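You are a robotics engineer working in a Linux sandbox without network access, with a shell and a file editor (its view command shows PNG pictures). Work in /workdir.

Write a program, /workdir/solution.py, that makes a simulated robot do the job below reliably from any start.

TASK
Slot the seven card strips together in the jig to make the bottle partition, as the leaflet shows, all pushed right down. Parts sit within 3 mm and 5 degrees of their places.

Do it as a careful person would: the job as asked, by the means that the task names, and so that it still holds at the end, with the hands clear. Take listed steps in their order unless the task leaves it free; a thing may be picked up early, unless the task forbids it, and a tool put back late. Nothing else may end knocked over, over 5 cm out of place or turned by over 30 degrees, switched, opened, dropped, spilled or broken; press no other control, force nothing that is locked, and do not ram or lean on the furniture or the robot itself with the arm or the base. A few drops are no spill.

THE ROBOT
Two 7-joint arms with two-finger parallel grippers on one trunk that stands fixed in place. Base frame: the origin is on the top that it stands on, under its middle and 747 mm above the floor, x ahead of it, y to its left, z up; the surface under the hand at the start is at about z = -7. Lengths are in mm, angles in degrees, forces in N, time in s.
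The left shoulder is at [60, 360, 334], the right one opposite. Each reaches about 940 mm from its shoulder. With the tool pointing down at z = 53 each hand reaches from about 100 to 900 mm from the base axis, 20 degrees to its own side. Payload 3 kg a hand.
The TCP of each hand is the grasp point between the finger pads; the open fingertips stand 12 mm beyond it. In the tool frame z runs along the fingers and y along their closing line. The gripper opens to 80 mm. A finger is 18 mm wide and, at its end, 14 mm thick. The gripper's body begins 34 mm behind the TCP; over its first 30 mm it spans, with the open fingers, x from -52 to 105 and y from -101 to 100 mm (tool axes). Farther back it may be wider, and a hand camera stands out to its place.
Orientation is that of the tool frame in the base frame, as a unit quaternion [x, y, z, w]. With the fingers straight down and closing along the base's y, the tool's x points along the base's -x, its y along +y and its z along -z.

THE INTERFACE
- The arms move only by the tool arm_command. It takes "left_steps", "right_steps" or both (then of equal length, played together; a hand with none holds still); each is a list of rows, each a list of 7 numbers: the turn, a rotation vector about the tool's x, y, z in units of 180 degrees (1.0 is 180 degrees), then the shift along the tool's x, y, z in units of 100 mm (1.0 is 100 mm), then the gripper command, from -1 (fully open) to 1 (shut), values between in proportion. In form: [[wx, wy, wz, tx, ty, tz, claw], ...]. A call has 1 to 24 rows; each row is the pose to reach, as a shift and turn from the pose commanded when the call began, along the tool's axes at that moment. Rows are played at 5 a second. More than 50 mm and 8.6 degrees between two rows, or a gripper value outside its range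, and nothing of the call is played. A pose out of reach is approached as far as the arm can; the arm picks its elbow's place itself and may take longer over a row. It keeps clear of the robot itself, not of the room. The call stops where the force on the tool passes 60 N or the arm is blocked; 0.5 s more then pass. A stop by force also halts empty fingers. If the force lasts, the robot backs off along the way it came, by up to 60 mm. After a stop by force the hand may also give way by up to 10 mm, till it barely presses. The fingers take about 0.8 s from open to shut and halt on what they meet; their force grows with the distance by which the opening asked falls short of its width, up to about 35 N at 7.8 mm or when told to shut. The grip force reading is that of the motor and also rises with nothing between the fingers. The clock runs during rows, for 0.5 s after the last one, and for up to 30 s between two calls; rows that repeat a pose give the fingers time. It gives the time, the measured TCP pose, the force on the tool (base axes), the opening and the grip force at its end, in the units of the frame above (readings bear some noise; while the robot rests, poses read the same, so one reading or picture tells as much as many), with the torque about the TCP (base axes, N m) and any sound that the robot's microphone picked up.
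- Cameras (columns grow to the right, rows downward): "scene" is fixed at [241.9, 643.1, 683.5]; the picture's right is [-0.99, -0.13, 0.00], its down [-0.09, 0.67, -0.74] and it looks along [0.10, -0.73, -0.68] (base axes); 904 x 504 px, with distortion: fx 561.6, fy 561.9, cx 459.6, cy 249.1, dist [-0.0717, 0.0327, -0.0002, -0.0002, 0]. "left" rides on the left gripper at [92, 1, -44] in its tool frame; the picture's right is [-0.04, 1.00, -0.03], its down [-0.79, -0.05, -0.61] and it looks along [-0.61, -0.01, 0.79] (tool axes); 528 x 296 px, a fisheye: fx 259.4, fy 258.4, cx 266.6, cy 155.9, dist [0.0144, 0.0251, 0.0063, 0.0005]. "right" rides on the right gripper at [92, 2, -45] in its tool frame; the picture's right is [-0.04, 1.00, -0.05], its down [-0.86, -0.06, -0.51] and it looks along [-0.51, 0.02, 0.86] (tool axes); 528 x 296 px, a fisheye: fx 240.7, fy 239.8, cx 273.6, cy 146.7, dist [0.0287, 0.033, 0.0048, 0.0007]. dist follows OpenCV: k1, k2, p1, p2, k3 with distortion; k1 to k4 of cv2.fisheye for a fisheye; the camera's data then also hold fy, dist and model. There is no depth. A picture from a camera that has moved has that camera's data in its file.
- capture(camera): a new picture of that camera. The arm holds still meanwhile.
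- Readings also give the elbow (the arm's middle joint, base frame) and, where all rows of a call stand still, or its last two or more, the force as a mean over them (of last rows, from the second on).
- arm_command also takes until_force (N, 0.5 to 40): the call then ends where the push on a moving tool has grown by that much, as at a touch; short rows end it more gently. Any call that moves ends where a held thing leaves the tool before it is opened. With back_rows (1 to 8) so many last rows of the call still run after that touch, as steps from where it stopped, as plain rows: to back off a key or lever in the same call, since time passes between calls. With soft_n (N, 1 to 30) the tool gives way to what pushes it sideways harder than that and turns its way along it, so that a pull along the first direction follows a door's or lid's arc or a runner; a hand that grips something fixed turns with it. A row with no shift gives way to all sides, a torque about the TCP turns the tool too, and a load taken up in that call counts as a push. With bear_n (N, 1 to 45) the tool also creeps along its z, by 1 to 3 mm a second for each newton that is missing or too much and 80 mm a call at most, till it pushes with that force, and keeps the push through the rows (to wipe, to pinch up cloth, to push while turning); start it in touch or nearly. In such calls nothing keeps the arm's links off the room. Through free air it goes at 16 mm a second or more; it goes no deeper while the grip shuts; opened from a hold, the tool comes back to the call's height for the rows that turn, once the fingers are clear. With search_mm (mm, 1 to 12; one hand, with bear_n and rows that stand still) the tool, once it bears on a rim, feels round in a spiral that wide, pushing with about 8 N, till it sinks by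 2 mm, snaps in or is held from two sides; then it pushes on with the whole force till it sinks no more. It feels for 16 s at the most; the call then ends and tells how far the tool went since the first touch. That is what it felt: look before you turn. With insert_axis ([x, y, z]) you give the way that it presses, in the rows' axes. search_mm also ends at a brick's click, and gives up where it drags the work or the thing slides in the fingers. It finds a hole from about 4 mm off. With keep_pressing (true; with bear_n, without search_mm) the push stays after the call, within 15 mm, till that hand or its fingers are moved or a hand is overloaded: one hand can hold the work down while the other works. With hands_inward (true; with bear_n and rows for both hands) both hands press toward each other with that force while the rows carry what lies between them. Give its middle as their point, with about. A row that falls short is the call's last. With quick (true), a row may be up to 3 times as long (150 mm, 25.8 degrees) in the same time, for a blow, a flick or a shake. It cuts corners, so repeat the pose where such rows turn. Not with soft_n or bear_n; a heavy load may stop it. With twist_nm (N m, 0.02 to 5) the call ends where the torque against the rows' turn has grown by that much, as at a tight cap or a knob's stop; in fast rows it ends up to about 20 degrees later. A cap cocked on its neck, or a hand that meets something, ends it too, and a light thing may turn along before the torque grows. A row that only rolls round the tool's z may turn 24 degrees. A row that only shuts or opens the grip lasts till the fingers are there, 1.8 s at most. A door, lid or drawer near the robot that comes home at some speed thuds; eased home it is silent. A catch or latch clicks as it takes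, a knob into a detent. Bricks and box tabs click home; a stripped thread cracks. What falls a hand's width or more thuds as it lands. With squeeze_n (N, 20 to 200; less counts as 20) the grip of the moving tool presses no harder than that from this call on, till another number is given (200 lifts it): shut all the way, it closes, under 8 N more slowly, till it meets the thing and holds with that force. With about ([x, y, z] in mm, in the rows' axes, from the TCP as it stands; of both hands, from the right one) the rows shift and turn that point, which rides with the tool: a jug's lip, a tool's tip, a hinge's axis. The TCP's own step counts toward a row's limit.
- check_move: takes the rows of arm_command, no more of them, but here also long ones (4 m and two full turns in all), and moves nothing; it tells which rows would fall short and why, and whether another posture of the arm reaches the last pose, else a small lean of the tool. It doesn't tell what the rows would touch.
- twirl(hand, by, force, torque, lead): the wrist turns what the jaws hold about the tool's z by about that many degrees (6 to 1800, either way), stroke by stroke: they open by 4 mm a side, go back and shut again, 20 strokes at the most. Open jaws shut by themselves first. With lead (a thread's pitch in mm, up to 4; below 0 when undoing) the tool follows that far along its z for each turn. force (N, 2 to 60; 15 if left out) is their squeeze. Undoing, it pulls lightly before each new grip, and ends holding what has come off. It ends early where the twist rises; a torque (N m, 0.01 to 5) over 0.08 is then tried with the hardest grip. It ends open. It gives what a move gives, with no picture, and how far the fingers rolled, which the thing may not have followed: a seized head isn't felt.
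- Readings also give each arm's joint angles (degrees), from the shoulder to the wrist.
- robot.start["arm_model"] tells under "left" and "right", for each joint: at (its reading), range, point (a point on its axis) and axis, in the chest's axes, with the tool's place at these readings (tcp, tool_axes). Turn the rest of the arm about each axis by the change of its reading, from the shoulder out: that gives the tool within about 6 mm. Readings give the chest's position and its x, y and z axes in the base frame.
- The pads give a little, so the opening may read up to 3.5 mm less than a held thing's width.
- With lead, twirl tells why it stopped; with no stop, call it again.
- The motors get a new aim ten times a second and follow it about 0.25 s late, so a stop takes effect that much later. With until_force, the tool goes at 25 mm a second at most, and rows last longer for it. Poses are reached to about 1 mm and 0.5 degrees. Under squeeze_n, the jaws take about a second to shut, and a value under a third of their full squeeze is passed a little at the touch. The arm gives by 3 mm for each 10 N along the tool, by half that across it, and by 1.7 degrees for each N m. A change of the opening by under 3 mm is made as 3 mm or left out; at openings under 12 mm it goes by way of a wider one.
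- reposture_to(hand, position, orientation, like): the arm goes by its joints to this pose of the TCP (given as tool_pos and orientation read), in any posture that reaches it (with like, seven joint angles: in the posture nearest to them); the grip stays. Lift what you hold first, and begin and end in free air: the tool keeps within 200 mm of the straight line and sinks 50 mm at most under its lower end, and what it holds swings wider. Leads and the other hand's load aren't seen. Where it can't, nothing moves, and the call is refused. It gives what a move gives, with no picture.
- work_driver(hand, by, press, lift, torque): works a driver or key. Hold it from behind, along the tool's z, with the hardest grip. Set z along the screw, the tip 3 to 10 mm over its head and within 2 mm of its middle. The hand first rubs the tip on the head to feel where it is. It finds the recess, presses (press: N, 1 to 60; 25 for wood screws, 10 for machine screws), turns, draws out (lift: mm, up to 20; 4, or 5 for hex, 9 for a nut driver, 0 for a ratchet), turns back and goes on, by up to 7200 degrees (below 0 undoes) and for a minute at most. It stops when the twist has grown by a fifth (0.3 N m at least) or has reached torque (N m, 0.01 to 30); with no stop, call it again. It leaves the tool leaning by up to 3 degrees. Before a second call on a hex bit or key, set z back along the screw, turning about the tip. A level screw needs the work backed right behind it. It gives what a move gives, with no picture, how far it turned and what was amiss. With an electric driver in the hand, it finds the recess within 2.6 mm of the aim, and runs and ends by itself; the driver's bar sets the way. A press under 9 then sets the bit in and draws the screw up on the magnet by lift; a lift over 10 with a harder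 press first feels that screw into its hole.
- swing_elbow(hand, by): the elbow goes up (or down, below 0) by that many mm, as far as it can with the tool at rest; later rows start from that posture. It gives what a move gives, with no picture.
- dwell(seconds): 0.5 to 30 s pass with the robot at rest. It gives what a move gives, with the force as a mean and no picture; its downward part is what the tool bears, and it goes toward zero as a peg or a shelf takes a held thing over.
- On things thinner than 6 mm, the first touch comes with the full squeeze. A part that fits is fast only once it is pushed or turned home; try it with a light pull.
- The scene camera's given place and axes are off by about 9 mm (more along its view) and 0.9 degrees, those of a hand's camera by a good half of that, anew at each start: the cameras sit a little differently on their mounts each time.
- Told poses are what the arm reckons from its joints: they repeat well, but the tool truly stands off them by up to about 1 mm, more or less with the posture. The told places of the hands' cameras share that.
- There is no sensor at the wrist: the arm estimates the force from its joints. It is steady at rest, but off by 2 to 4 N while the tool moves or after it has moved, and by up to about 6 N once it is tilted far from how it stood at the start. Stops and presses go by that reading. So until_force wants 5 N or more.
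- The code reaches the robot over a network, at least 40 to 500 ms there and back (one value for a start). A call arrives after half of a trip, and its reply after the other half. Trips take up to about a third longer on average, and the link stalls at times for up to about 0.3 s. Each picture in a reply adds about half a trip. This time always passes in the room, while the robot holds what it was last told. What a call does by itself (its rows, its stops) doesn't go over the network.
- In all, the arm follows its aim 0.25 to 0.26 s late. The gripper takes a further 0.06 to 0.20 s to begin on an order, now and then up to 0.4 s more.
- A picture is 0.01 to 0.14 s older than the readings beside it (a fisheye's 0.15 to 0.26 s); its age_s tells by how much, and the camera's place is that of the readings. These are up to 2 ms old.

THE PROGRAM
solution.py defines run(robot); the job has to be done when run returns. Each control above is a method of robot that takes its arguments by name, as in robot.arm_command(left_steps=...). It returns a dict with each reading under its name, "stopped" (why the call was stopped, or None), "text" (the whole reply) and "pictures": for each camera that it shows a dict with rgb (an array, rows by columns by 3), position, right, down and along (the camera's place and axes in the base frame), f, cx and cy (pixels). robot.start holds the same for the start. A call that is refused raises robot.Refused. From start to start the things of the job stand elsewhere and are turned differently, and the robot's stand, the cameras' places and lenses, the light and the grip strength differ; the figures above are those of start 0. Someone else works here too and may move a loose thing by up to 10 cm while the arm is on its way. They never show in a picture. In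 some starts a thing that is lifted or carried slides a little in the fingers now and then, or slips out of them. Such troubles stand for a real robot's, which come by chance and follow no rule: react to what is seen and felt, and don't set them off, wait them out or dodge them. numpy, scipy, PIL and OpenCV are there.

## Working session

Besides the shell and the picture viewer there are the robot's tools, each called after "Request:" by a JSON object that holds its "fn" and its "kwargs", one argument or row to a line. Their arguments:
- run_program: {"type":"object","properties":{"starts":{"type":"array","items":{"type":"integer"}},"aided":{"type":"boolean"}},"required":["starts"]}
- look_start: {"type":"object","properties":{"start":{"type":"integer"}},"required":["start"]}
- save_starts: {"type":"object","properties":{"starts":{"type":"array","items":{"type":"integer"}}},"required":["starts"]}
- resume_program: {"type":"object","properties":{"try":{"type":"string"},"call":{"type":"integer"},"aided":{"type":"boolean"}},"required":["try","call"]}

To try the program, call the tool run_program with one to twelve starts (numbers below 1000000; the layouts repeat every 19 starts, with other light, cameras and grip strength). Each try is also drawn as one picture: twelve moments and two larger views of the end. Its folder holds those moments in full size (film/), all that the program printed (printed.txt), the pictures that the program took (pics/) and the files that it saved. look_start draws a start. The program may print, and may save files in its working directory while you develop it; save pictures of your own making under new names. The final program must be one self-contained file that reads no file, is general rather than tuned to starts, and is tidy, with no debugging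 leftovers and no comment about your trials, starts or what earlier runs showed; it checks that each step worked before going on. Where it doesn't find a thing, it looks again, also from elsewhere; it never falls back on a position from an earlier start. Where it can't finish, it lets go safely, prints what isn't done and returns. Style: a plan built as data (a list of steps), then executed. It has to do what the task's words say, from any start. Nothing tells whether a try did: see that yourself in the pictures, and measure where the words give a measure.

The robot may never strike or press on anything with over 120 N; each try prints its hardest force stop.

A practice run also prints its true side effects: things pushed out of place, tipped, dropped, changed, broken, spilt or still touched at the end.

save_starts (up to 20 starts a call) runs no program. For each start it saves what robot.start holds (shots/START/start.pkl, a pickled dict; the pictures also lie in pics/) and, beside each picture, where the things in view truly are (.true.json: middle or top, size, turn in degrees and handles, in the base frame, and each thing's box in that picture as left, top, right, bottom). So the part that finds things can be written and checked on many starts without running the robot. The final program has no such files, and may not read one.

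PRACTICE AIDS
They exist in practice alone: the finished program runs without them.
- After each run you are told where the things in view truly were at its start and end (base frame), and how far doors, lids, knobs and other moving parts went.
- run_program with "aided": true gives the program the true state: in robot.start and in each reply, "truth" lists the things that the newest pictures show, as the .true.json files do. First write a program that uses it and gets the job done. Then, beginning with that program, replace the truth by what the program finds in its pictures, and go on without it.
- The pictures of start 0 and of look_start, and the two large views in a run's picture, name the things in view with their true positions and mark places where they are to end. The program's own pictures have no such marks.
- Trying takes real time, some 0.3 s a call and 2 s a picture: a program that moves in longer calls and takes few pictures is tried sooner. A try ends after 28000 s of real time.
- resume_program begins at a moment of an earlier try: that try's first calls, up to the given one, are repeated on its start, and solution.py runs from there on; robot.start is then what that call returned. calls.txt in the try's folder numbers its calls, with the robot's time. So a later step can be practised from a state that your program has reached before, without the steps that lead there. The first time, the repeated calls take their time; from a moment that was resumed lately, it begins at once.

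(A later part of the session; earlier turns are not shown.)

```bash
cd /workdir && ls src dev runs | head -120 && wc -l src/* && ls runs/030_start17 runs/030_start17/pics | tail -40
```

```text
dev:
a1.py
a2.py
a3.py
a4.py
a5.py
a6.py
a7.py
a8.py
aided1.py
base.py
build.py
e1.py
e2.py
e3.py
e4.py
e5.py
e6.py
e7.py
e8.py
ed.py
f1.py
g1.py
g2.py
g3.py
g4.py
hook.py
job1.py
lib.py
mont.py
slips.py
t1.py
t2.py
tr.py
u.py
x1.py
x2.py
x3.py
x4.py
x5.py
x6.py
x7.py

runs:
002_start0
003_start0
004_start0
005_start0
006_start0
007_start1
007_start18
007_start5
008_start1
009_start1
010_start1
011_start0
013_start15
013_start18
013_start28
013_start4
013_start5
013_start7
014_start1
014_start18
014_start5
015_start1
015_start18
016_start18
017_start18
018_start18
019_start18
020_start18
021_start18
022_start18
023_start18
024_start18
025_start18
026_start0
026_start2
026_start3
026_start4
027_start3
028_start40
028_start41
029_start0
029_start10
029_start12
029_start14
029_start17
029_start3
029_start6
029_start8
030_start17

src:
00_head.py
10_arm.py
20_view.py
30_parts.py
40_jig.py
50_strips.py
55_fallen.py
60_hand.py
70_load.py
80_job.py
   85 src/00_head.py
  180 src/10_arm.py
  121 src/20_view.py
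  152 src/30_parts.py
   87 src/40_jig.py
   57 src/50_strips.py
   98 src/55_fallen.py
  125 src/60_hand.py
  135 src/70_load.py
  185 src/80_job.py
 1225 total
runs/030_start17:
calls.txt
film
film.png
log.pkl
pics
printed.txt
solution.py
states.pkl
trace.txt

runs/030_start17/pics:
211_right.json
211_right.png
214_right.json
214_right.png
217_right.json
217_right.png
221_right.json
221_right.png
231_right.json
231_right.png
235_right.json
235_right.png
238_right.json
238_right.png
248_right.json
248_right.png
251_right.json
251_right.png
255_right.json
255_right.png
265_right.json
265_right.png
268_right.json
268_right.png
271_right.json
271_right.png
272_scene.json
272_scene.png
```

```bash
cd /workdir && cat src/00_head.py src/10_arm.py src/20_view.py src/30_parts.py
```

```text
"""Slot seven card strips together in a jig to make a bottle partition."""
import itertools
from contextlib import suppress
from dataclasses import dataclass, replace
from functools import cached_property
from typing import Callable

import cv2
import numpy as np
from scipy.ndimage import gaussian_filter1d
from scipy.spatial.transform import Rotation

UP = np.array([0.0, 0.0, 1.0])


class Trouble(Exception):
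    """A step did not work out."""


def turn(axes, degrees):
    return Rotation.from_euler(axes, degrees, degrees=True).as_matrix()


def spin(vector):
    return Rotation.from_rotvec(vector, degrees=True).as_matrix()


def spin_of(matrix):
    return Rotation.from_matrix(matrix).as_rotvec(degrees=True)


def wrap(degrees):
    return (degrees + 180.0) % 360.0 - 180.0


def norm(vectors):
    return np.linalg.norm(vectors, axis=-1)


def around(reach, step):
    """Even steps to both sides of zero."""
    return step * np.arange(-(reach // step), reach // step + 1)


def grid(*ranges):
    """Every combination of the given values, one to a row."""
    return np.stack(np.meshgrid(*ranges, indexing="ij"), -1).reshape(-1, len(ranges)).astype(float)


@dataclass(frozen=True, eq=False)
class Frame:
    """Where a thing is: its origin, its axes as columns, and its size against nominal."""
    at: np.ndarray
    axes: np.ndarray
    scale: float = 1.0

    @classmethod
    def level(cls, at, yaw=0.0, scale=1.0):
        return cls(np.array(at, float), turn("z", yaw), scale)

    @property
    def yaw(self):
        return np.degrees(np.arctan2(self.axes[1, 0], self.axes[0, 0]))

    @property
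    def inverse(self):
        return Frame(-self.at @ self.axes / self.scale, self.axes.T, 1.0 / self.scale)

    def point(self, own):
        return self.at + self.scale * np.asarray(own, float) @ self.axes.T

    def __matmul__(self, inner):
        return Frame(self.point(inner.at), self.axes @ inner.axes, self.scale * inner.scale)

    def nudged(self, change, pivot=(0.0, 0.0, 0.0)):
        """Shifted by three numbers and turned by three more, in its own axes and about its own point."""
        axes = spin(change[3:])
        return self @ Frame(np.add(change[:3], pivot) - axes @ pivot, axes)

    def change_to(self, other):
        step = self.inverse @ other
        return np.concatenate([step.at, spin_of(step.axes)])


ORIGIN = Frame.level([0, 0, 0])

# ---------------------------------------------------------------- the arms

FINGERS_DOWN = np.diag([-1.0, 1.0, -1.0])
FINGERTIP = 12.0                 # beyond the TCP
GIVE = 0.33                      # mm along the tool for each newton
WRIST_BACK, WRIST_ASIDE = 207.0, 88.0
EASY_SPAN = (245.0, 670.0)       # shoulder to wrist, well within the elbow's range
FULL_SPAN = (195.0, 705.0)
ROLL_MIDDLE, ROLL_PLAY = -45.0, 140.0    # the last joint's range, less a margin
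CRUISE_Z = 350.0                 # above all that stands on the table


@dataclass(frozen=True)
class Pose:
    """A tool pose. The heading runs from the hand's camera to its fingers; pitch lifts the camera."""
    at: np.ndarray
    heading: float
    pitch: float = 0.0
    bank: float = 0.0

    @classmethod
    def of(cls, at, axes):
        heading, pitch, bank = Rotation.from_matrix(axes @ FINGERS_DOWN).as_euler("ZYX", degrees=True)
        return cls(np.array(at, float), heading, pitch, bank)

    @property
    def axes(self):
        return turn("ZYX", [self.heading, self.pitch, self.bank]) @ FINGERS_DOWN

    @property
    def frame(self):
        return Frame(self.at, self.axes)

    def shifted(self, by):
        return replace(self, at=self.at + by)

    def raised(self, by):
        return self.shifted(by * UP)

    def at_height(self, z):
        return self.raised(z - self.at[2])


class Arm:
    """One arm: its readings, its reach and its moves."""

    def __init__(self, robot, side):
        self.robot, self.side = robot, side
        self.sign = 1.0 if side == "left" else -1.0
        start = robot.start
        self.shoulder = np.add(start["chest position"], start["arm_model"][side]["point"][0])
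        self.read(start)
        self.aim = self.pose
        self.opening = self.gap

    def read(self, reply):
        def own(name):
            return reply[f"{self.side}_{name}"]
        self.pose = Pose.of(own("tool_pos"), Rotation.from_quat(own("orientation")).as_matrix())
        self.force = np.array(own("wrist_force"), float)
        self.gap = own("finger_gap")
        self.joints = own("joint angles")
        self.elbow = np.array(own("elbow"), float)

    @property
    def holds(self):
        return self.opening == 0.0 and self.gap > 0.25

    def wrist_offset(self, pose):
        return pose.at - WRIST_BACK * pose.axes[:, 2] - self.shoulder

    def span(self, pose):
        """Distance from shoulder to wrist with the elbow up."""
        offset, axis = self.wrist_offset(pose), pose.axes[:, 2]
        along = offset @ axis
        return np.hypot(along, norm(offset - along * axis) - WRIST_ASIDE)

    def bearing(self, pose):
        offset = self.wrist_offset(pose)
        return np.degrees(np.arctan2(offset[1], offset[0]))

    def roll(self, pose):
        """How far the last joint stands from the middle of its range."""
        return wrap(self.sign * (pose.heading - self.bearing(pose)) - ROLL_MIDDLE)

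    def strain(self, pose):
        """0 for an easy pose, 1 at the edge of the reach, more beyond it."""
        span = self.span(pose)
        return max(0.0, (EASY_SPAN[0] - span) / (EASY_SPAN[0] - FULL_SPAN[0]),
                   (span - EASY_SPAN[1]) / (FULL_SPAN[1] - EASY_SPAN[1]),
                   (abs(self.roll(pose)) - ROLL_PLAY) / 15.0 + 1.0)

    def within(self, pose, low=EASY_SPAN[0], high=EASY_SPAN[1]):
        """The pose, moved toward or away from the shoulder till the span is within the limits."""
        for _ in range(6):
            span = self.span(pose)
            pose = pose.shifted(turn("z", self.bearing(pose))[:, 0] * (np.clip(span, low, high) - span))
        return pose

    def play(self, poses, **options):
        """Go through the poses. Returns why the arm stopped early, or None."""
        for first in range(0, len(poses), 20):
            part, origin, axes = poses[first:first + 20], self.aim, self.aim.axes
            rows = [[*map(float, spin_of(axes.T @ pose.axes) / 180.0),
                     *map(float, axes.T @ (pose.at - origin.at) / 100.0),
                     float(np.clip(1.0 - self.opening / 40.0, -1.0, 1.0))] for pose in part]
            reply = self.robot.arm_command(**{f"{self.side}_steps": rows}, **options)
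            self.read(reply)
            self.aim = part[-1]
            if reply["stopped"]:
                way = self.aim.at - origin.at
                got = np.clip((self.pose.at - origin.at) @ way / max(way @ way, 1e-6), 0.0, 1.0)
                self.aim = replace(self.pose, at=origin.at + got * way)
            self.follow_readings(bool(reply["stopped"]))
            if reply["stopped"]:
                return reply["stopped"]
        return None

    def follow_readings(self, stopped):
        """Keep the reckoned aim near the readings, unless a load holds the arm off its aim."""
        if norm(self.force) > 4.0 and not stopped:
            return
        miss = self.pose.at - self.aim.at
        twist = spin_of(self.pose.axes @ self.aim.axes.T)
        share = 1.0 if norm(miss) > 3.0 or norm(twist) > 1.5 else 0.25
        self.aim = Pose.of(self.aim.at + share * miss, spin(share * twist) @ self.aim.axes)

    def path(self, goal, step):
        """Poses along a line to the goal, turning the way the wrist can and skirting the shoulder."""
        origin = self.aim
        swing = self.sign * (self.roll(goal) - self.roll(origin)) + wrap(self.bearing(goal) - self.bearing(origin))
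        angles = np.array([swing, goal.pitch - origin.pitch, goal.bank - origin.bank])
        count = int(max(norm(goal.at - origin.at) / step, norm(angles) / 7.0)) + 1
        nearest = min(EASY_SPAN[0], self.span(origin) - 3.0, self.span(goal) - 3.0)
        begin = np.array([origin.heading, origin.pitch, origin.bank])
        poses = [Pose(origin.at + (goal.at - origin.at) * k, *(begin + angles * k))
                 for k in np.arange(1, count + 1) / count]
        if norm((goal.at - origin.at)[:2]) < 30.0:
            return poses
        return [self.cleared(self.within(pose, nearest, np.inf)) for pose in poses[:-1]] + poses[-1:]

    def cleared(self, pose):
        return pose

    def go(self, goal, step=30.0):
        """Move through free air, and make sure of the arrival."""
        for _ in range(3):
            stopped = self.play(self.path(goal, step) + [goal])
            if stopped:
                raise Trouble(f"the {self.side} arm was stopped: {stopped.split('): ')[-1]}")
            if norm(self.pose.at - goal.at) < 2.5 and norm(spin_of(self.pose.axes @ goal.axes.T)) < 1.5:
                return
        raise Trouble(f"the {self.side} arm does not reach {goal.at.round()}")

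    def feel(self, goal, force, step=4.0):
        """Move slowly toward the goal. True if the force ended the move."""
        return bool(self.play(self.path(goal, step), until_force=force))

    def set_jaws(self, opening):
        self.opening = opening
        self.play([self.aim] * 3)

    def lift_elbow(self):
        """Bring the elbow back up if it has wandered to the side."""
        across = turn("z", self.bearing(self.pose))[:, 1]
        if abs((self.elbow - self.shoulder) @ across) > 90.0:
            self.read(self.robot.swing_elbow(hand=self.side, by=200.0))

    def rest_pose(self):
        bearing = self.sign * 35.0
        return Pose(self.shoulder + turn("z", bearing)[:, 0] * 400.0, 0.0).at_height(CRUISE_Z)

    def park(self):
        rest = self.rest_pose()
        if norm(self.aim.at - rest.at) > 10.0:
            if self.aim.at[2] < CRUISE_Z - 10.0:
                self.go(self.within(self.aim.at_height(CRUISE_Z)), 45.0)
            self.go(rest, 40.0)



# ---------------------------------------------------------------- shapes, in mm at nominal size

@dataclass(frozen=True, eq=False)
class Shape:
    """A body as its edges (n, 2, 3) and as convex blocks, each a set of planes (k, 4)."""
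    edges: np.ndarray
    blocks: tuple

    def __add__(self, other):
        return Shape(np.concatenate([self.edges, other.edges]), self.blocks + other.blocks)

    def placed(self, frame):
        def move(planes):
            normals = planes[:, :3] @ frame.axes.T
            return np.column_stack([normals, frame.scale * planes[:, 3] + normals @ frame.at])
        return Shape(frame.point(self.edges), tuple(map(move, self.blocks)))

    def contains(self, points, margin=0.0):
        """Which points lie inside the body (grown by the margin)."""
        return np.any([(points @ planes[:, :3].T < planes[:, 3] + margin).all(-1) for planes in self.blocks], axis=0)

    def hides(self, eye, points, margin=-0.05):
        """Which points lie behind the body (grown by the margin) as seen from the eye."""
        hidden = np.zeros(len(points), bool)
        for planes in self.blocks:
            room = planes[:, 3] + margin - planes[:, :3] @ eye
            rate = (points - eye) @ planes[:, :3].T
            share = room / np.where(np.abs(rate) < 1e-9, 1e-9, rate)
            enter = np.where(rate <= -1e-9, share, 0.0).max(1)
            leave = np.where(rate > -1e-9, share, 1.0).min(1)
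            hidden |= np.maximum(enter, 0.0) < np.minimum(leave, 1.0)
        return hidden


NOTHING = Shape(np.zeros((0, 2, 3)), ())


def prism(outline, axis, low, high):
    """An outline in the two other axes, drawn out along one axis. It hides what its hull hides."""
    outline = np.array(outline, float)
    low, high = sorted((low, high))
    first, second = np.insert(outline, axis, low, 1), np.insert(outline, axis, high, 1)
    edges = np.concatenate([np.stack(pair, 1) for pair in (
        (first, np.roll(first, -1, 0)), (second, np.roll(second, -1, 0)), (first, second))])
    hull = outline[cv2.convexHull(outline.astype(np.float32), returnPoints=False)[:, 0]]
    sides = np.roll(hull, -1, 0) - hull
    normals = np.column_stack([sides[:, 1], -sides[:, 0]]) / norm(sides)[:, None]
    normals *= np.sign(np.sum(normals * (hull - hull.mean(0)), 1))[:, None]
    walls = np.column_stack([np.insert(normals, axis, 0.0, 1), np.sum(normals * hull, 1)])
    caps = [[*np.eye(3)[axis], high], [*-np.eye(3)[axis], -low]]
    return Shape(edges, (np.vstack([walls, caps]),))


def box(xs, ys, zs):
    return prism([(xs[0], ys[0]), (xs[1], ys[0]), (xs[1], ys[1]), (xs[0], ys[1])], 2, *zs)


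def dots(edges, counts):
    """So many points on each edge, and the edges' directions there."""
    edge = np.repeat(np.arange(len(counts)), counts)
    share = (np.arange(len(edge)) - (np.cumsum(counts) - counts)[edge] + 0.5) / counts[edge]
    ways = edges[edge, 1] - edges[edge, 0]
    return edges[edge, 0] + share[:, None] * ways, ways / norm(ways)[:, None]


PITCH, HEIGHT, CARD = 38.0, 56.0, 2.0
LENGTH = {"long": 174.0, "short": 136.0}
SLOTS = {"long": (-57.0, -19.0, 19.0, 57.0), "short": (-38.0, 0.0, 38.0)}
PLATE = np.array([79.6, 109.8])          # half the jig's width and length
TABLE_Z, RACK_Z = -12.0, -3.5            # the table and the racks' floors, against the jig's floor
RACK_SLOTS = {"left": (-34.0, 0.0, 34.0), "right": (-51.0, -17.0, 17.0, 51.0)}


def comb(slots, end, foot, top, axis, low, high):
    """A row of teeth, with a chamfered slot for a strip between each two."""
    def flank(at, side):
        if abs(at) == end:
            return [(at, foot), (at, top)]
        return [(at + 1.4 * side, foot), (at + 1.4 * side, top - 4.0), (at + 3.8 * side, top)]
    marks = (-end, *slots, end)
    return sum((prism(flank(first, 1) + flank(second, -1)[::-1], axis, low, high)
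                for first, second in zip(marks, marks[1:])), NOTHING)


def jig_shape():
    """The jig: a plate with a wall and a comb at each end. The long strips run along its y."""
    shape = box((-PLATE[0], PLATE[0]), (-PLATE[1], PLATE[1]), (TABLE_Z, 0.0))
    wall = np.array([(87.5, 0), (101, 0), (101, 24.3), (89.9, 24.3), (87.5, 20.2)])
    for end in (1, -1):
        shape += prism(wall * [end, 1], 0, -57.9, 57.9)
        shape += comb((-PITCH, 0.0, PITCH), 57.9, 0.0, 20.2, 1, 73.0 * end, 87.5 * end)
    return shape


def rack_shape(slots, comb_x):
    """A rack: a plate with two combs. Its strips run along its x."""
    end = slots[-1] + 19.0
    return sum((comb(slots, end, RACK_Z, RACK_Z + 14.0, 0, x - 9.0, x + 9.0) for x in (comb_x, -comb_x)),
               box((-50.0, 50.0), (-end, end), (TABLE_Z, RACK_Z)))


def strip_shape(kind, thickness=CARD):
    """An upright strip about its middle: x along it, y through it."""
    half, top = LENGTH[kind] / 2, HEIGHT / 2
    notch = [(-4.6, top), (-1.3, top - 5), (-1.3, 0), (1.3, 0), (1.3, top - 5), (4.6, top)]
    outline = [(-half, top), *[(slot + x, z) for slot in SLOTS[kind] for x, z in notch],
               (half, top), (half, -top), (-half, -top)]
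    return prism(np.array(outline) * [1, 1 if kind == "long" else -1], 1, -thickness / 2, thickness / 2)


def finger_shape(gap):
    """Both fingers in the tool's frame, a little oversize."""
    side = np.array([(-0.5, 13), (16, 13), (29, -20), (29, -60), (-0.5, -60)]) + [gap / 2, 0]
    return prism(side, 0, -10, 10) + prism(side * [-1, 1], 0, -10, 10)


JIG = jig_shape()
RACKS = {"left": rack_shape(RACK_SLOTS["left"], 38.0), "right": rack_shape(RACK_SLOTS["right"], 19.0)}
STRIPS = {kind: strip_shape(kind) for kind in LENGTH}


# ---------------------------------------------------------------- pictures and edges

def told_camera(picture):
    return Frame(np.array(picture["position"], float),
                 np.column_stack([picture[key] for key in ("right", "down", "along")]))


class View:
    """A picture with its camera's frame, and the fingers that stand in its way."""

    def __init__(self, picture, camera, fingers=NOTHING):
        self.picture, self.camera, self.fingers = picture, camera, fingers

    @cached_property
    def image(self):
        """The picture with its dark parts lifted."""
        return 16.0 * np.sqrt(self.picture["rgb"].astype(np.float32) + 16.0)

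    @cached_property
    def grain(self):
        """At each pixel, how clearly an edge runs there and which way, as a vector at twice its angle."""
        smooth = cv2.GaussianBlur(self.image, None, 0.7)
        du, dv = (cv2.Scharr(smooth, -1, *order) / 32.0 for order in ((1, 0), (0, 1)))
        moments = np.dstack([(du * du - dv * dv).sum(-1), 2 * (du * dv).sum(-1), (du * du + dv * dv).sum(-1)])
        moments = cv2.GaussianBlur(moments, None, 0.7)
        busy = cv2.dilate(moments[..., 2], np.ones((5, 5)))
        return moments[..., :2] / (0.75 * moments[..., 2] + 0.25 * busy + 6.0)[..., None]

    def project(self, points):
        x, y, z = np.moveaxis(((points - self.camera.at) @ self.camera.axes).astype(points.dtype), -1, 0)
        lens, k = self.picture, self.picture["dist"]
        radius = np.sqrt(x * x + y * y) + 1e-6
        angle = np.arctan2(radius, z)
        if lens["model"] == "fisheye":
            square = np.minimum(angle, 1.4) ** 2
            out = angle * (1 + square * (k[0] + square * (k[1] + square * (k[2] + square * k[3]))))
        else:
            slope = np.tan(np.minimum(angle, 1.4))
            square = np.minimum(slope, 1.2) ** 2
            out = slope * (1 + square * (k[0] + square * (k[1] + square * k[4])))
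        return np.stack([lens["cx"] + lens["f"] * out * x / radius, lens["cy"] + lens["fy"] * out * y / radius], -1)

    def shows(self, pixels, margin=3.0):
        height, width = self.image.shape[:2]
        u, v = pixels[..., 0], pixels[..., 1]
        inside = (u > margin) & (u < width - 1 - margin) & (v > margin) & (v < height - 1 - margin)
        return inside & (np.hypot(u - self.picture["cx"], v - self.picture["cy"]) < self.picture["f"])

    def trace(self, points, ways):
        """Where edge points lie in the picture, and the edges' normals there."""
        pixels = self.project(points)
        du, dv = np.moveaxis(self.project(points + 0.5 * ways) - pixels, -1, 0)
        size = np.sqrt(du * du + dv * dv) + 1e-6
        return pixels, np.stack([-dv / size, du / size], -1)

    def clearness(self, points, ways):
        """How well the picture bears out edges through these points: 1 at best, about 0 by chance."""
        pixels, normals = self.trace(points, ways)
        (u, v), (first, second) = np.moveaxis(normals, -1, 0), np.moveaxis(look_up(self.grain, pixels), -1, 0)
        return (first * (u * u - v * v) + second * 2 * u * v) * self.shows(pixels)

    def sample(self, shape, frame, others=NOTHING, spacing=4.0):
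        """Points some pixels apart, in the shape's own frame, on all of its edges that the view shows."""
        ends = self.project(frame.point(shape.edges))
        points, ways = dots(shape.edges, np.minimum(norm(ends[:, 1] - ends[:, 0]) / spacing + 0.3, 120).astype(int))
        there = frame.point(points)
        seen = self.shows(self.project(there))
        seen &= ~shape.placed(frame).hides(self.camera.at, there)
        seen &= ~(others + self.fingers).hides(self.camera.at, there, 0.5)
        return points[seen], ways[seen]

    def colour_steps(self, pixels, normals, reach):
        """The colour step near each expected edge point: where it is, and how sure."""
        offsets = around(reach + 2.5, 0.5)
        along = np.stack([normals[:, 1], -normals[:, 0]], -1)
        across = pixels[:, None] + offsets[:, None] * normals[:, None]
        colours = np.mean([look_up(self.image, across + k * along[:, None]) for k in (-1.3, 0.0, 1.3)], axis=0)
        offset, height = peak(2.0 * norm(gaussian_filter1d(colours, 1.2, axis=1, order=1)), offsets, reach)
        return pixels + offset[:, None] * normals, np.clip((height - 2.0) / 6.0, 0.0, 1.0)


def look_up(image, pixels):
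    flat = pixels.reshape(-1, 2).astype(np.float32)
    rows = np.resize(flat, (len(flat) // 512 + 1, 512, 2))
    found = cv2.remap(image, rows, None, cv2.INTER_LINEAR, borderMode=cv2.BORDER_REPLICATE)
    return found.reshape(-1, image.shape[2])[:len(flat)].reshape(*pixels.shape[:-1], image.shape[2])


def peak(strength, offsets, reach):
    """The best peak of each row of edge strengths, nearer ones preferred: its offset and height."""
    before, middle, after = strength[:, :-2], strength[:, 1:-1], strength[:, 2:]
    inner = offsets[1:-1]
    worth = np.sqrt(middle) * np.exp(-0.5 * (inner / (0.7 * reach)) ** 2)
    worth *= (middle >= before) & (middle > after) & (np.abs(inner) <= reach)
    best = np.arange(len(strength)), worth.argmax(1)
    bend = np.minimum(before[best] - 2 * middle[best] + after[best], -1e-9)
    fine = np.clip(0.5 * (before[best] - after[best]) / bend, -0.5, 0.5)
    return inner[best[1]] + fine * (offsets[1] - offsets[0]), middle[best] * (worth[best] > 0)


def settle(misses, weights, values, spread, tolerance, rounds):
    """Robust least squares for values that are expected near zero. Returns them with their covariance."""
    for _ in range(rounds):
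        now = misses(values)
        slopes = np.column_stack([(misses(values + 1e-3 * step) - now) / 1e-3 for step in np.diag(spread)])
        trust = weights / (1.0 + (now / tolerance) ** 2) ** 2
        doubt = np.linalg.inv(slopes.T @ (slopes * trust[:, None]) + np.eye(len(values)))
        values = values - spread * (doubt @ (slopes.T @ (trust * now) + values / spread))
    return values, doubt * np.outer(spread, spread)


@dataclass(frozen=True, eq=False)
class Fit:
    frame: Frame
    doubt: np.ndarray        # covariance of the frame's six numbers
    support: float           # the share of the edges in view that the pictures show there


def fit_shape(views, shape, guess, spread, reaches, others=NOTHING, pivot=(0.0, 0.0, 0.0)):
    """Move the shape from the guess till its edges lie on those of the pictures."""
    def misses(values):
        frame = guess.nudged(values, pivot)
        return np.concatenate([np.sum((view.project(frame.point(points)) - found) * normals, 1)
                               for view, points, normals, found, _ in matches])

    def match(view, frame, reach):
        points, ways = view.sample(shape, frame, others)
        pixels, normals = view.trace(frame.point(points), ways @ frame.axes.T)
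        return view, points, normals, *view.colour_steps(pixels, normals, reach)

    change = np.zeros(6)
    for reach in reaches:
        matches = [match(view, guess.nudged(change, pivot), reach) for view in views]
        weights = np.concatenate([sure for *_, sure in matches])
        change, doubt = settle(misses, weights, change, np.array(spread, float), reach / 2, 2)
    support = np.sum(weights * (np.abs(misses(change)) < 0.8)) / max(len(weights), 30)
    return Fit(guess.nudged(change, pivot), doubt, support)


def rate(view, points, ways, guess, changes, pivot=(0.0, 0.0, 0.0)):
    """The mean clearness of the edge points for each change to the guess."""
    worth = np.zeros(len(changes))
    turns, which = np.unique(changes[:, 3:], axis=0, return_inverse=True)
    for number, vector in enumerate(turns):
        frame = guess.nudged([0.0, 0.0, 0.0, *vector], pivot)
        rows = np.flatnonzero(which.ravel() == number)
        for part in np.array_split(rows, len(rows) // 1000 + 1):
            there = frame.point(points) + (changes[part, :3] @ guess.axes.T)[:, None]
            worth[part] = view.clearness(np.float32(there), np.float32(ways @ frame.axes.T)).sum(1)
    return worth / max(len(points), 1)
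```

```bash
cd /workdir && cat src/40_jig.py src/50_strips.py src/55_fallen.py src/60_hand.py
```

```text
# ---------------------------------------------------------------- finding the jig

def spot_jig(picture, middle, reach, cell, scales=(0.97,)):
    """The best wood-coloured rectangle of the jig's size on the table about a point, if there is one."""
    view, steps = View(picture, told_camera(picture)), around(reach, cell)
    ground = middle + grid(steps, steps, 0).reshape(len(steps), -1, 3)
    pixels = view.project(ground)
    shown = view.shows(pixels)
    if shown.mean() < 0.02:
        return None
    colours = look_up(picture["rgb"], pixels) + 4.0
    tints = colours / colours.sum(-1, keepdims=True)
    red, green, blue = np.moveaxis(tints / np.median(tints[shown], 0), -1, 0)
    hue = (green - blue) / np.maximum(red - blue, 1e-3)
    wood = np.clip((red - blue) / (red + blue) / 0.1 - 0.8, 0.0, 1.0) * (hue > 0.15) * (hue < 1.0) * shown
    near = around(170.0, cell)
    window = grid(near, near).reshape(len(near), -1, 2)
    best, jig = 0.45, None
    for scale, yaw in itertools.product(scales, around(88.0, 2.0)):
        outside = (np.abs(window @ turn("z", yaw)[:2, :2]) - scale * PLATE).max(-1)
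        plate, rim = outside < 0.0, (outside >= 0.0) & (outside < 25.0)
        worth = cv2.filter2D(wood, -1, plate / plate.sum() - rim / rim.sum(), borderType=cv2.BORDER_CONSTANT)
        if worth.max() > best:
            best, jig = worth.max(), Frame.level(ground[np.unravel_index(worth.argmax(), worth.shape)], yaw, scale)
    return jig


class Eye:
    """A hand's camera. From views of the jig it learns both its own mount and where the jig is for its arm."""
    SPREAD = np.array([15, 15, 15, 0.05, 0.05, 4, 5, 5, 5, 0.5, 0.5, 0.5, 0.06])      # jig, mount, size
    ARM_DOUBT = np.diag([0.35, 0.35, 0.35, 0.05, 0.05, 0.05]) ** 2

    def __init__(self, jig):
        self.first_guess = self.jig = jig
        self.values, self.covariance = np.zeros(len(self.SPREAD)), np.diag(self.SPREAD ** 2)
        self.sightings = []

    def frames(self, values, told):
        """The jig in the base frame, and the camera in the jig's frame."""
        jig = self.first_guess.nudged(values[:6])
        jig = replace(jig, scale=jig.scale + values[12])
        return jig, jig.inverse @ told.nudged(values[6:12])

    def view(self, picture, tool, gap):
        camera = self.frames(self.values, told_camera(picture))[1]
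        return View(picture, camera, finger_shape(gap).placed(self.jig.inverse @ tool))

    def learn(self, view, others=NOTHING):
        """Take in one more view of the jig. False if the view doesn't show it."""
        slack = np.clip(3.0 * self.doubt(view), 3.0, 18.0)
        changes = grid(around(slack, 1.5), around(slack, 1.5), around(slack, 3.0), 0, 0, around(slack / 9, 1.0))
        worth = rate(view, *view.sample(JIG, ORIGIN, others, 12.0), ORIGIN, changes)
        guess = ORIGIN.nudged(changes[worth.argmax()])
        fit = fit_shape([view], JIG, guess, (5, 5, 8, 1, 1, 1), (4, 3, 3, 2, 1.5), others)
        if fit.support < 0.55:
            return False
        sharpness = np.linalg.cholesky(np.linalg.inv(fit.doubt + self.ARM_DOUBT)).T
        self.sightings.append((told_camera(view.picture), fit.frame.inverse @ view.camera, sharpness))
        for tolerance in (100.0, 10.0, 4.0):
            self.values, self.covariance = settle(self.misses, 1.0, self.values, self.SPREAD, tolerance, 2)
        self.jig = self.frames(self.values, view.camera)[0]
        return True

    def doubt(self, view):
        """How far the jig may lie from where the view is expected to show it."""
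        cameras = (self.frames(self.values + step, told_camera(view.picture))[1]
                   for step in np.linalg.cholesky(self.covariance).T)
        return norm([norm(gap_between(view.camera, camera)[:3]) for camera in cameras])

    def misses(self, values):
        return np.concatenate([sharpness @ gap_between(seen, self.frames(values, told)[1])
                               for told, seen, sharpness in self.sightings])


def gap_between(camera, other):
    """How far the jig seems shifted and turned if the camera is taken for the other."""
    return ORIGIN.change_to(camera @ replace(other, scale=camera.scale).inverse)


def find_rack(views, shape, middle, others):
    """The frame of a rack that stands near a point of the jig's frame."""
    guess = Frame.level([*middle, 0.0])
    changes = grid(around(24.0, 1.5), around(24.0, 1.5), 0, 0, 0, 0)
    worth = sum(rate(view, *view.sample(shape, guess, others), guess, changes) for view in views)
    return fit_shape(views, shape, guess.nudged(changes[worth.argmax()]), (2, 2, 0.1, 0.05, 0.05, 0.5), (2, 1.5), others).frame


# ---------------------------------------------------------------- finding the strips

@dataclass(frozen=True, eq=False)
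class Strip:
    """A strip and where it is in the jig's frame."""
    kind: str
    frame: Frame


def shapes_of(strips):
    return sum((STRIPS[strip.kind].placed(strip.frame) for strip in strips), NOTHING)


def outline_dots(kind):
    """Points on a strip's outline: close together on the ends and slots, which tell most."""
    edges = strip_shape(kind, 0.0).edges
    edges = edges[:len(edges) // 3]
    along, _, up = np.abs(edges[:, 1] - edges[:, 0]).T
    return dots(edges, (along / 14.0 + up / np.where(up > 40.0, 4.0, 12.0) + 0.3).astype(int))


def fit_strip(views, strip, others, spread=(3, 2, 0.5, 4, 0.5, 1)):
    """Fit a strip to the views. It is tried to both sides too, as one face's edge may pass for the other's."""
    obstacles = JIG + shapes_of(others)
    fits = [fit_shape(views, STRIPS[strip.kind], strip.frame.nudged([0, aside, 0, 0, 0, 0]), spread,
                      (3, 2, 2, 1.5), obstacles) for aside in (0.0, -1.2, 1.2)]
    return max(fits, key=lambda fit: fit.support)


def find_standing(views, middle, reach, known):
    """The strips that stand on edge, crosswise to the jig, about a point of a rack."""
    base = Frame.level([*middle, RACK_Z + HEIGHT / 2])
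    changes = grid(around(reach[0], 1.0), around(reach[1], 1.0), 0, 0, 0, 0)
    worths = []
    for kind in LENGTH:
        points, ways = outline_dots(kind)
        upper = points[:, 2] > -12.0
        clearness = np.mean([rate(view, points[upper], ways[upper], base, changes) for view in views], 0)
        worths.append((clearness - 0.15) * upper.sum())
    worths, found = np.array(worths), []
    while worths.max() > 4.5:
        kind, best = np.unravel_index(worths.argmax(), worths.shape)
        found.append(Strip(list(LENGTH)[kind], base.nudged(changes[best])))
        worths[:, np.abs(changes[:, 1] - changes[best, 1]) < 20.0] = 0.0
    fits = [fit_strip(views, strip, [*known, *(other for other in found if other is not strip)]) for strip in found]
    return [Strip(strip.kind, fit.frame) for strip, fit in zip(found, fits) if fit.support > 0.45]


def fit_seated(views, place, others):
    """Fit a strip that stands at its place in the jig, or somewhat above it."""
    shape, obstacles = STRIPS[place.kind], JIG + shapes_of(others)
    changes = grid(0, around(1.0, 0.5), np.arange(-1.0, 30.0, 0.5), 0, around(8.0, 1.0), 0)
    worth = sum(rate(view, *view.sample(shape, place.frame, obstacles), place.frame, changes) for view in views)
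    guess = place.frame.nudged(changes[worth.argmax()])
    return fit_shape(views, shape, guess, (1, 1, 1, 1.5, 1, 0.5), (2, 2, 1.5), obstacles)


# ---------------------------------------------------------------- finding a strip that lies anyhow

def straightened(view, middle, known):
    """The view as a plain camera would take it when aimed at the middle, without the edges of known things."""
    ahead = (middle - view.camera.at) / norm(middle - view.camera.at)
    axes = Rotation.align_vectors(ahead, view.camera.axes[:, 2])[0].as_matrix() @ view.camera.axes
    focus, half = view.picture["f"], 200
    rays = grid(around(half, 1), around(half, 1), focus)[:, [1, 0, 2]].reshape(2 * half + 1, -1, 3)
    pixels = view.project(view.camera.at + rays @ axes.T)
    plain = View(dict(rgb=look_up(np.float32(view.picture["rgb"]), pixels), f=focus, fy=focus, cx=half, cy=half,
                      model="plain", dist=np.zeros(5)), replace(view.camera, axes=axes), view.fingers)
    blank = np.uint8(~view.shows(pixels))
    u, v = plain.project(plain.sample(known, ORIGIN, spacing=1.0)[0]).round().astype(int).T
    blank[v, u] = 1
    blank |= view.fingers.hides(view.camera.at, view.camera.at + rays.reshape(-1, 3) @ axes.T).reshape(blank.shape)
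    plain.grain[cv2.dilate(blank, np.ones((3, 3))) > 0] = 0.0
    return plain


def long_lines(view, count=8, half=45):
    """The clearest long straight edges of a plain view, each as the rays to its two ends."""
    angles, steps = np.radians(np.arange(0.0, 180.0, 1.5)), around(half, 1)
    window = grid(steps, steps)[:, ::-1].reshape(len(steps), -1, 2)
    worth, normals = np.zeros(view.grain.shape[:2]), np.zeros_like(view.grain)
    for angle in angles:
        normal = np.array([np.cos(angle), np.sin(angle)])
        stroke = np.clip(1.0 - np.abs(window @ normal), 0.0, 1.0) * (norm(window) < half)
        now = cv2.filter2D(view.grain @ np.float32([np.cos(2 * angle), np.sin(2 * angle)]), -1, stroke / stroke.sum(),
                           borderType=cv2.BORDER_CONSTANT)
        normals[now > worth] = normal
        worth = np.maximum(worth, now)
    pixels = np.dstack(np.indices(worth.shape)[::-1]) - view.picture["cx"]
    for _ in range(count):
        best = np.unravel_index(worth.argmax(), worth.shape)
        at, (u, v) = pixels[best], normals[best]
        worth[np.abs((pixels - at) @ [u, v]) < 3.0 + 0.05 * norm(pixels - at)] = 0.0
        yield np.array([[*(at + end * np.array([-v, u])), view.picture["f"]] for end in (-half, half)]) @ view.camera.axes.T


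def lines_in_space(views):
    """Long edges on which the views agree, each as its two ends; the clearest first."""
    heights = grid(*[np.arange(TABLE_Z, 100.0, 1.5)] * 2)
    shares, lines = np.linspace(0.0, 1.0, 14)[:, None], []
    for view in views:
        eye = view.camera.at
        for rays in long_lines(view):
            first, second = np.float32(eye + ((heights - eye[2]) / rays[:, 2]).T[..., None] * rays[:, None])
            ways = (second - first)[:, None]
            worth = sum(other.clearness(first[:, None] + np.float32(shares) * ways, ways / 100.0) for other in views).mean(1)
            best = worth.argmax()
            lines.append((worth[best], first[best], second[best]))
    distinct = []
    for _, *ends in sorted(lines, key=lambda line: -line[0]):
        if all(norm(np.cross(np.array(ends) - first, second - first)).max() > 4.0 * norm(second - first)
               for first, second in distinct):
            distinct.append(ends)
    return distinct


def frames_on_line(views, kind, first, second, count=3):
    """The best frames for a strip that has one of its long edges on the line."""
    points, ways = outline_dots(kind)
    base = Frame((first + second) / 2, Rotation.align_vectors(second - first, [1.0, 0.0, 0.0])[0].as_matrix())
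    changes = grid(around(LENGTH[kind] / 2 - 15.0, 1.5), 0, 0, around(180.0, 3.0), 0, 0)
    for edge in (UP * HEIGHT / 2, -UP * HEIGHT / 2):
        worth = sum(rate(view, points - edge, ways, base, changes) for view in views)
        for _ in range(count):
            best = changes[worth.argmax()]
            worth[np.abs(wrap(changes[:, 3] - best[3])) < 15.0] = -np.inf
            yield base.nudged(best) @ Frame.level(-edge)


def evidence(views, strip, known):
    """How much the views speak for the strip, less what speaks against it: missing edges, or no room for it."""
    points, ways = outline_dots(strip.kind)
    worth = 0.0
    for view in views:
        face = np.sign(strip.frame.inverse.point(view.camera.at)[1]) * np.array([0.0, CARD / 2, 0.0])
        there = strip.frame.point(points + face)
        seen = view.shows(view.project(there)) & ~(known + view.fingers).hides(view.camera.at, there, 1.0)
        worth += np.sum(view.clearness(there, ways @ strip.frame.axes.T)[seen] - 0.15)
    there = strip.frame.point(points)
    return worth / len(views) - 0.5 * np.sum(known.contains(there, -1.5) | (there[:, 2] < TABLE_Z - 1.5))


def find_fallen(views, kinds, middle, known):
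    """A strip in any position near the middle, or None."""
    plain = [straightened(view, middle, known) for view in views]
    guesses = [Strip(kind, frame) for line in lines_in_space(plain)[:6] for kind in kinds
               for frame in frames_on_line(plain, kind, *line)]
    guesses.sort(key=lambda strip: -evidence(plain, strip, known))
    fitted = [Strip(strip.kind, fit_shape(views, STRIPS[strip.kind], strip.frame, (3, 3, 3, 5, 3, 3), (3, 2, 2, 1.5),
                                          known).frame) for strip in guesses[:5]]
    best = max(fitted, key=lambda strip: evidence(plain, strip, known))
    DBG.update(plain=plain, worth=evidence(plain, best, known), guesses=[evidence(plain, strip, known) for strip in guesses[:5]])  #dev
    return best if evidence(plain, best, known) > 0.0 else None


# ---------------------------------------------------------------- an arm with its camera, at the jig

# Corners of the hand and the wrist, in the tool's frame.
HAND_HULL = np.vstack([grid((-10, 10), (-55, 55), 12), grid((-32, 32), (-101, 101), -36), grid(-52, (-30, 30), -34),
                       grid(115, (-22, 22), (-32, -70)), grid((-50, 50), (-50, 50), (-110, -210))])
LEAFLET_FOOT, LEAFLET_LEAN = 100.0, 0.5       # the room that is left for the leaflet behind the jig
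TRAVEL_Z = 105.0                              # of the empty hand, over all strips

# Views that show a camera the jig: heading, slant of the line of sight, distance, and step to the side.
JIG_VIEWS = [(0, 8, 260, 0), (-45, 30, 215, 0), (-90, 0, 220, 0), (-135, 20, 215, 0), (-90, 38, 200, 0),
             (0, 12, 210, 130), (0, 38, 200, 0), (0, 12, 210, -130), (45, 15, 215, 0)]
SWAY = np.array([(1, 1), (0, 0), (-1, -1), (0, 0), (-1, 1), (0, 0), (1, -1), (0, 0)])


class Hand(Arm):
    """An arm that looks and moves in the jig's frame."""

    def __init__(self, robot, side):
        super().__init__(robot, side)
        self.camera = self.pose.frame.inverse @ told_camera(robot.start["pictures"][side])
        self.eye = self.partner = None

    @property
    def jig(self):
        return self.eye.jig

    @property
    def tool(self):
        """The tool's frame in the jig's."""
        return self.jig.inverse @ self.pose.frame

    def overhang(self, pose):
        """How far the hand would reach into the leaflet's room."""
        x, _, z = ((pose.frame.point(HAND_HULL) - self.jig.at) @ self.jig.axes).T
        return np.max((x - LEAFLET_FOOT - LEAFLET_LEAN * (z - TABLE_Z))[z < CRUISE_Z - 40.0], initial=0.0)

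    def cleared(self, pose):
        return pose.shifted(-self.overhang(pose) * self.jig.axes[:, 0]) if self.eye else pose

    def visit(self, goal):
        """Go to a pose over the work, with the other arm out of the way."""
        self.partner.park()
        floor = self.jig.at[2] + TRAVEL_Z
        if self.aim.at[2] < floor - 5.0:
            self.go(self.aim.at_height(floor), 20.0)
        if self.aim.at[2] > CRUISE_Z - 10.0:
            self.go(self.within(goal.at_height(CRUISE_Z)), 40.0)
        self.go(goal.at_height(max(goal.at[2], floor)))
        self.lift_elbow()

    def effort(self, pose):
        """How hard it is to get to the pose and to work there."""
        return (10.0 * self.strain(pose) + self.overhang(pose) + norm(pose.at - self.aim.at) / 200.0
                + abs(self.roll(pose) - self.roll(self.aim)) / 180.0)

    def sway(self, goal, reach, **options):
        """Sink or rise to the goal while swaying across and along the jig."""
        rise = self.aim.at[2] - goal.at[2]
        self.play([goal.shifted(self.jig.axes[:, :2] @ (reach * side)).raised(rise * (1.0 - row / len(SWAY)))
                   for row, side in enumerate(SWAY, 1)], **options)

    def press(self, flush, force):
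        """Bear down toward the pose with shut fingers, swaying if need be. Returns the height that is left."""
        self.opening = 0.0
        if norm((self.aim.at - flush.at)[:2]) > 2.2 * PITCH or self.aim.at[2] > flush.at[2] + 90.0:
            self.visit(flush.raised(50.0))
        self.go(flush.at_height(self.aim.at[2]))
        self.feel(flush.raised(-2.0), 7.0, 2.0)
        first = height = self.pose.at[2] - flush.at[2]
        for reach in (0.0, 1.5, 2.5, 2.5):
            self.sway(flush.at_height(self.aim.at[2]), np.array([0.0, reach]), bear_n=force)
            self.aim = flush.at_height(self.pose.at[2] - GIVE * self.force[2])
            height = self.pose.at[2] - flush.at[2]
            if height < 1.5:
                break
        self.go(flush.raised(2.0 * first + 12.0), 10.0)
        return height

    def picture(self):
        self.play([self.aim])
        return self.robot.capture(camera=self.side)["pictures"][self.side]

    def view(self):
        return self.eye.view(self.picture(), self.pose.frame, self.gap)

    def gaze(self, target, heading, slant, distance, aside=0.0):
        """The pose that shows the camera a point of the jig's frame."""
        own_slant = np.degrees(np.arctan2(-self.camera.axes[0, 2], self.camera.axes[2, 2]))
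        pose = Pose(self.jig.point(target), self.jig.yaw + heading, own_slant - slant)
        offset = turn("ZY", [pose.heading, -slant]) @ [0.0, aside, distance]
        return self.cleared(self.within(pose.shifted(offset - pose.axes @ self.camera.at)))

    def look(self, *sight):
        """A view from there, or None if the arm can't get there."""
        pose = self.gaze(*sight)
        if self.strain(pose) > 0.8:
            return None
        self.visit(pose)
        return self.view()

    def looks(self, target, sights):
        """Views of a point of the jig's frame. The sights are those of the left hand; the right one mirrors them."""
        views = [self.look(target, self.sign * heading, slant, distance, self.sign * aside)
                 for heading, slant, distance, aside in sights]
        return [view for view in views if view]

    def study_jig(self, rough, others=NOTHING):
        """Look at the jig from all round, till the camera's mount and the jig's place are known."""
        self.eye = Eye(rough)
        for heading in (0.0, -45.0 * self.sign, -90.0 * self.sign):
            view = self.look(ORIGIN.at, heading, 8.0, 280.0)
            jig = view and spot_jig(view.picture, rough.at, 260.0, 3.0, (0.9, 0.95, 1.0, 1.05))
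            if jig:
                break
        else:
            raise Trouble(f"the {self.side} camera does not see the jig")
        self.eye = Eye(jig)
        for heading, *sight in JIG_VIEWS:
            view = self.look(ORIGIN.at, self.sign * heading, *sight)
            if view:
                self.eye.learn(view, others)
        if len(self.eye.sightings) < 5:
            raise Trouble(f"the {self.side} camera does not make out the jig")
```

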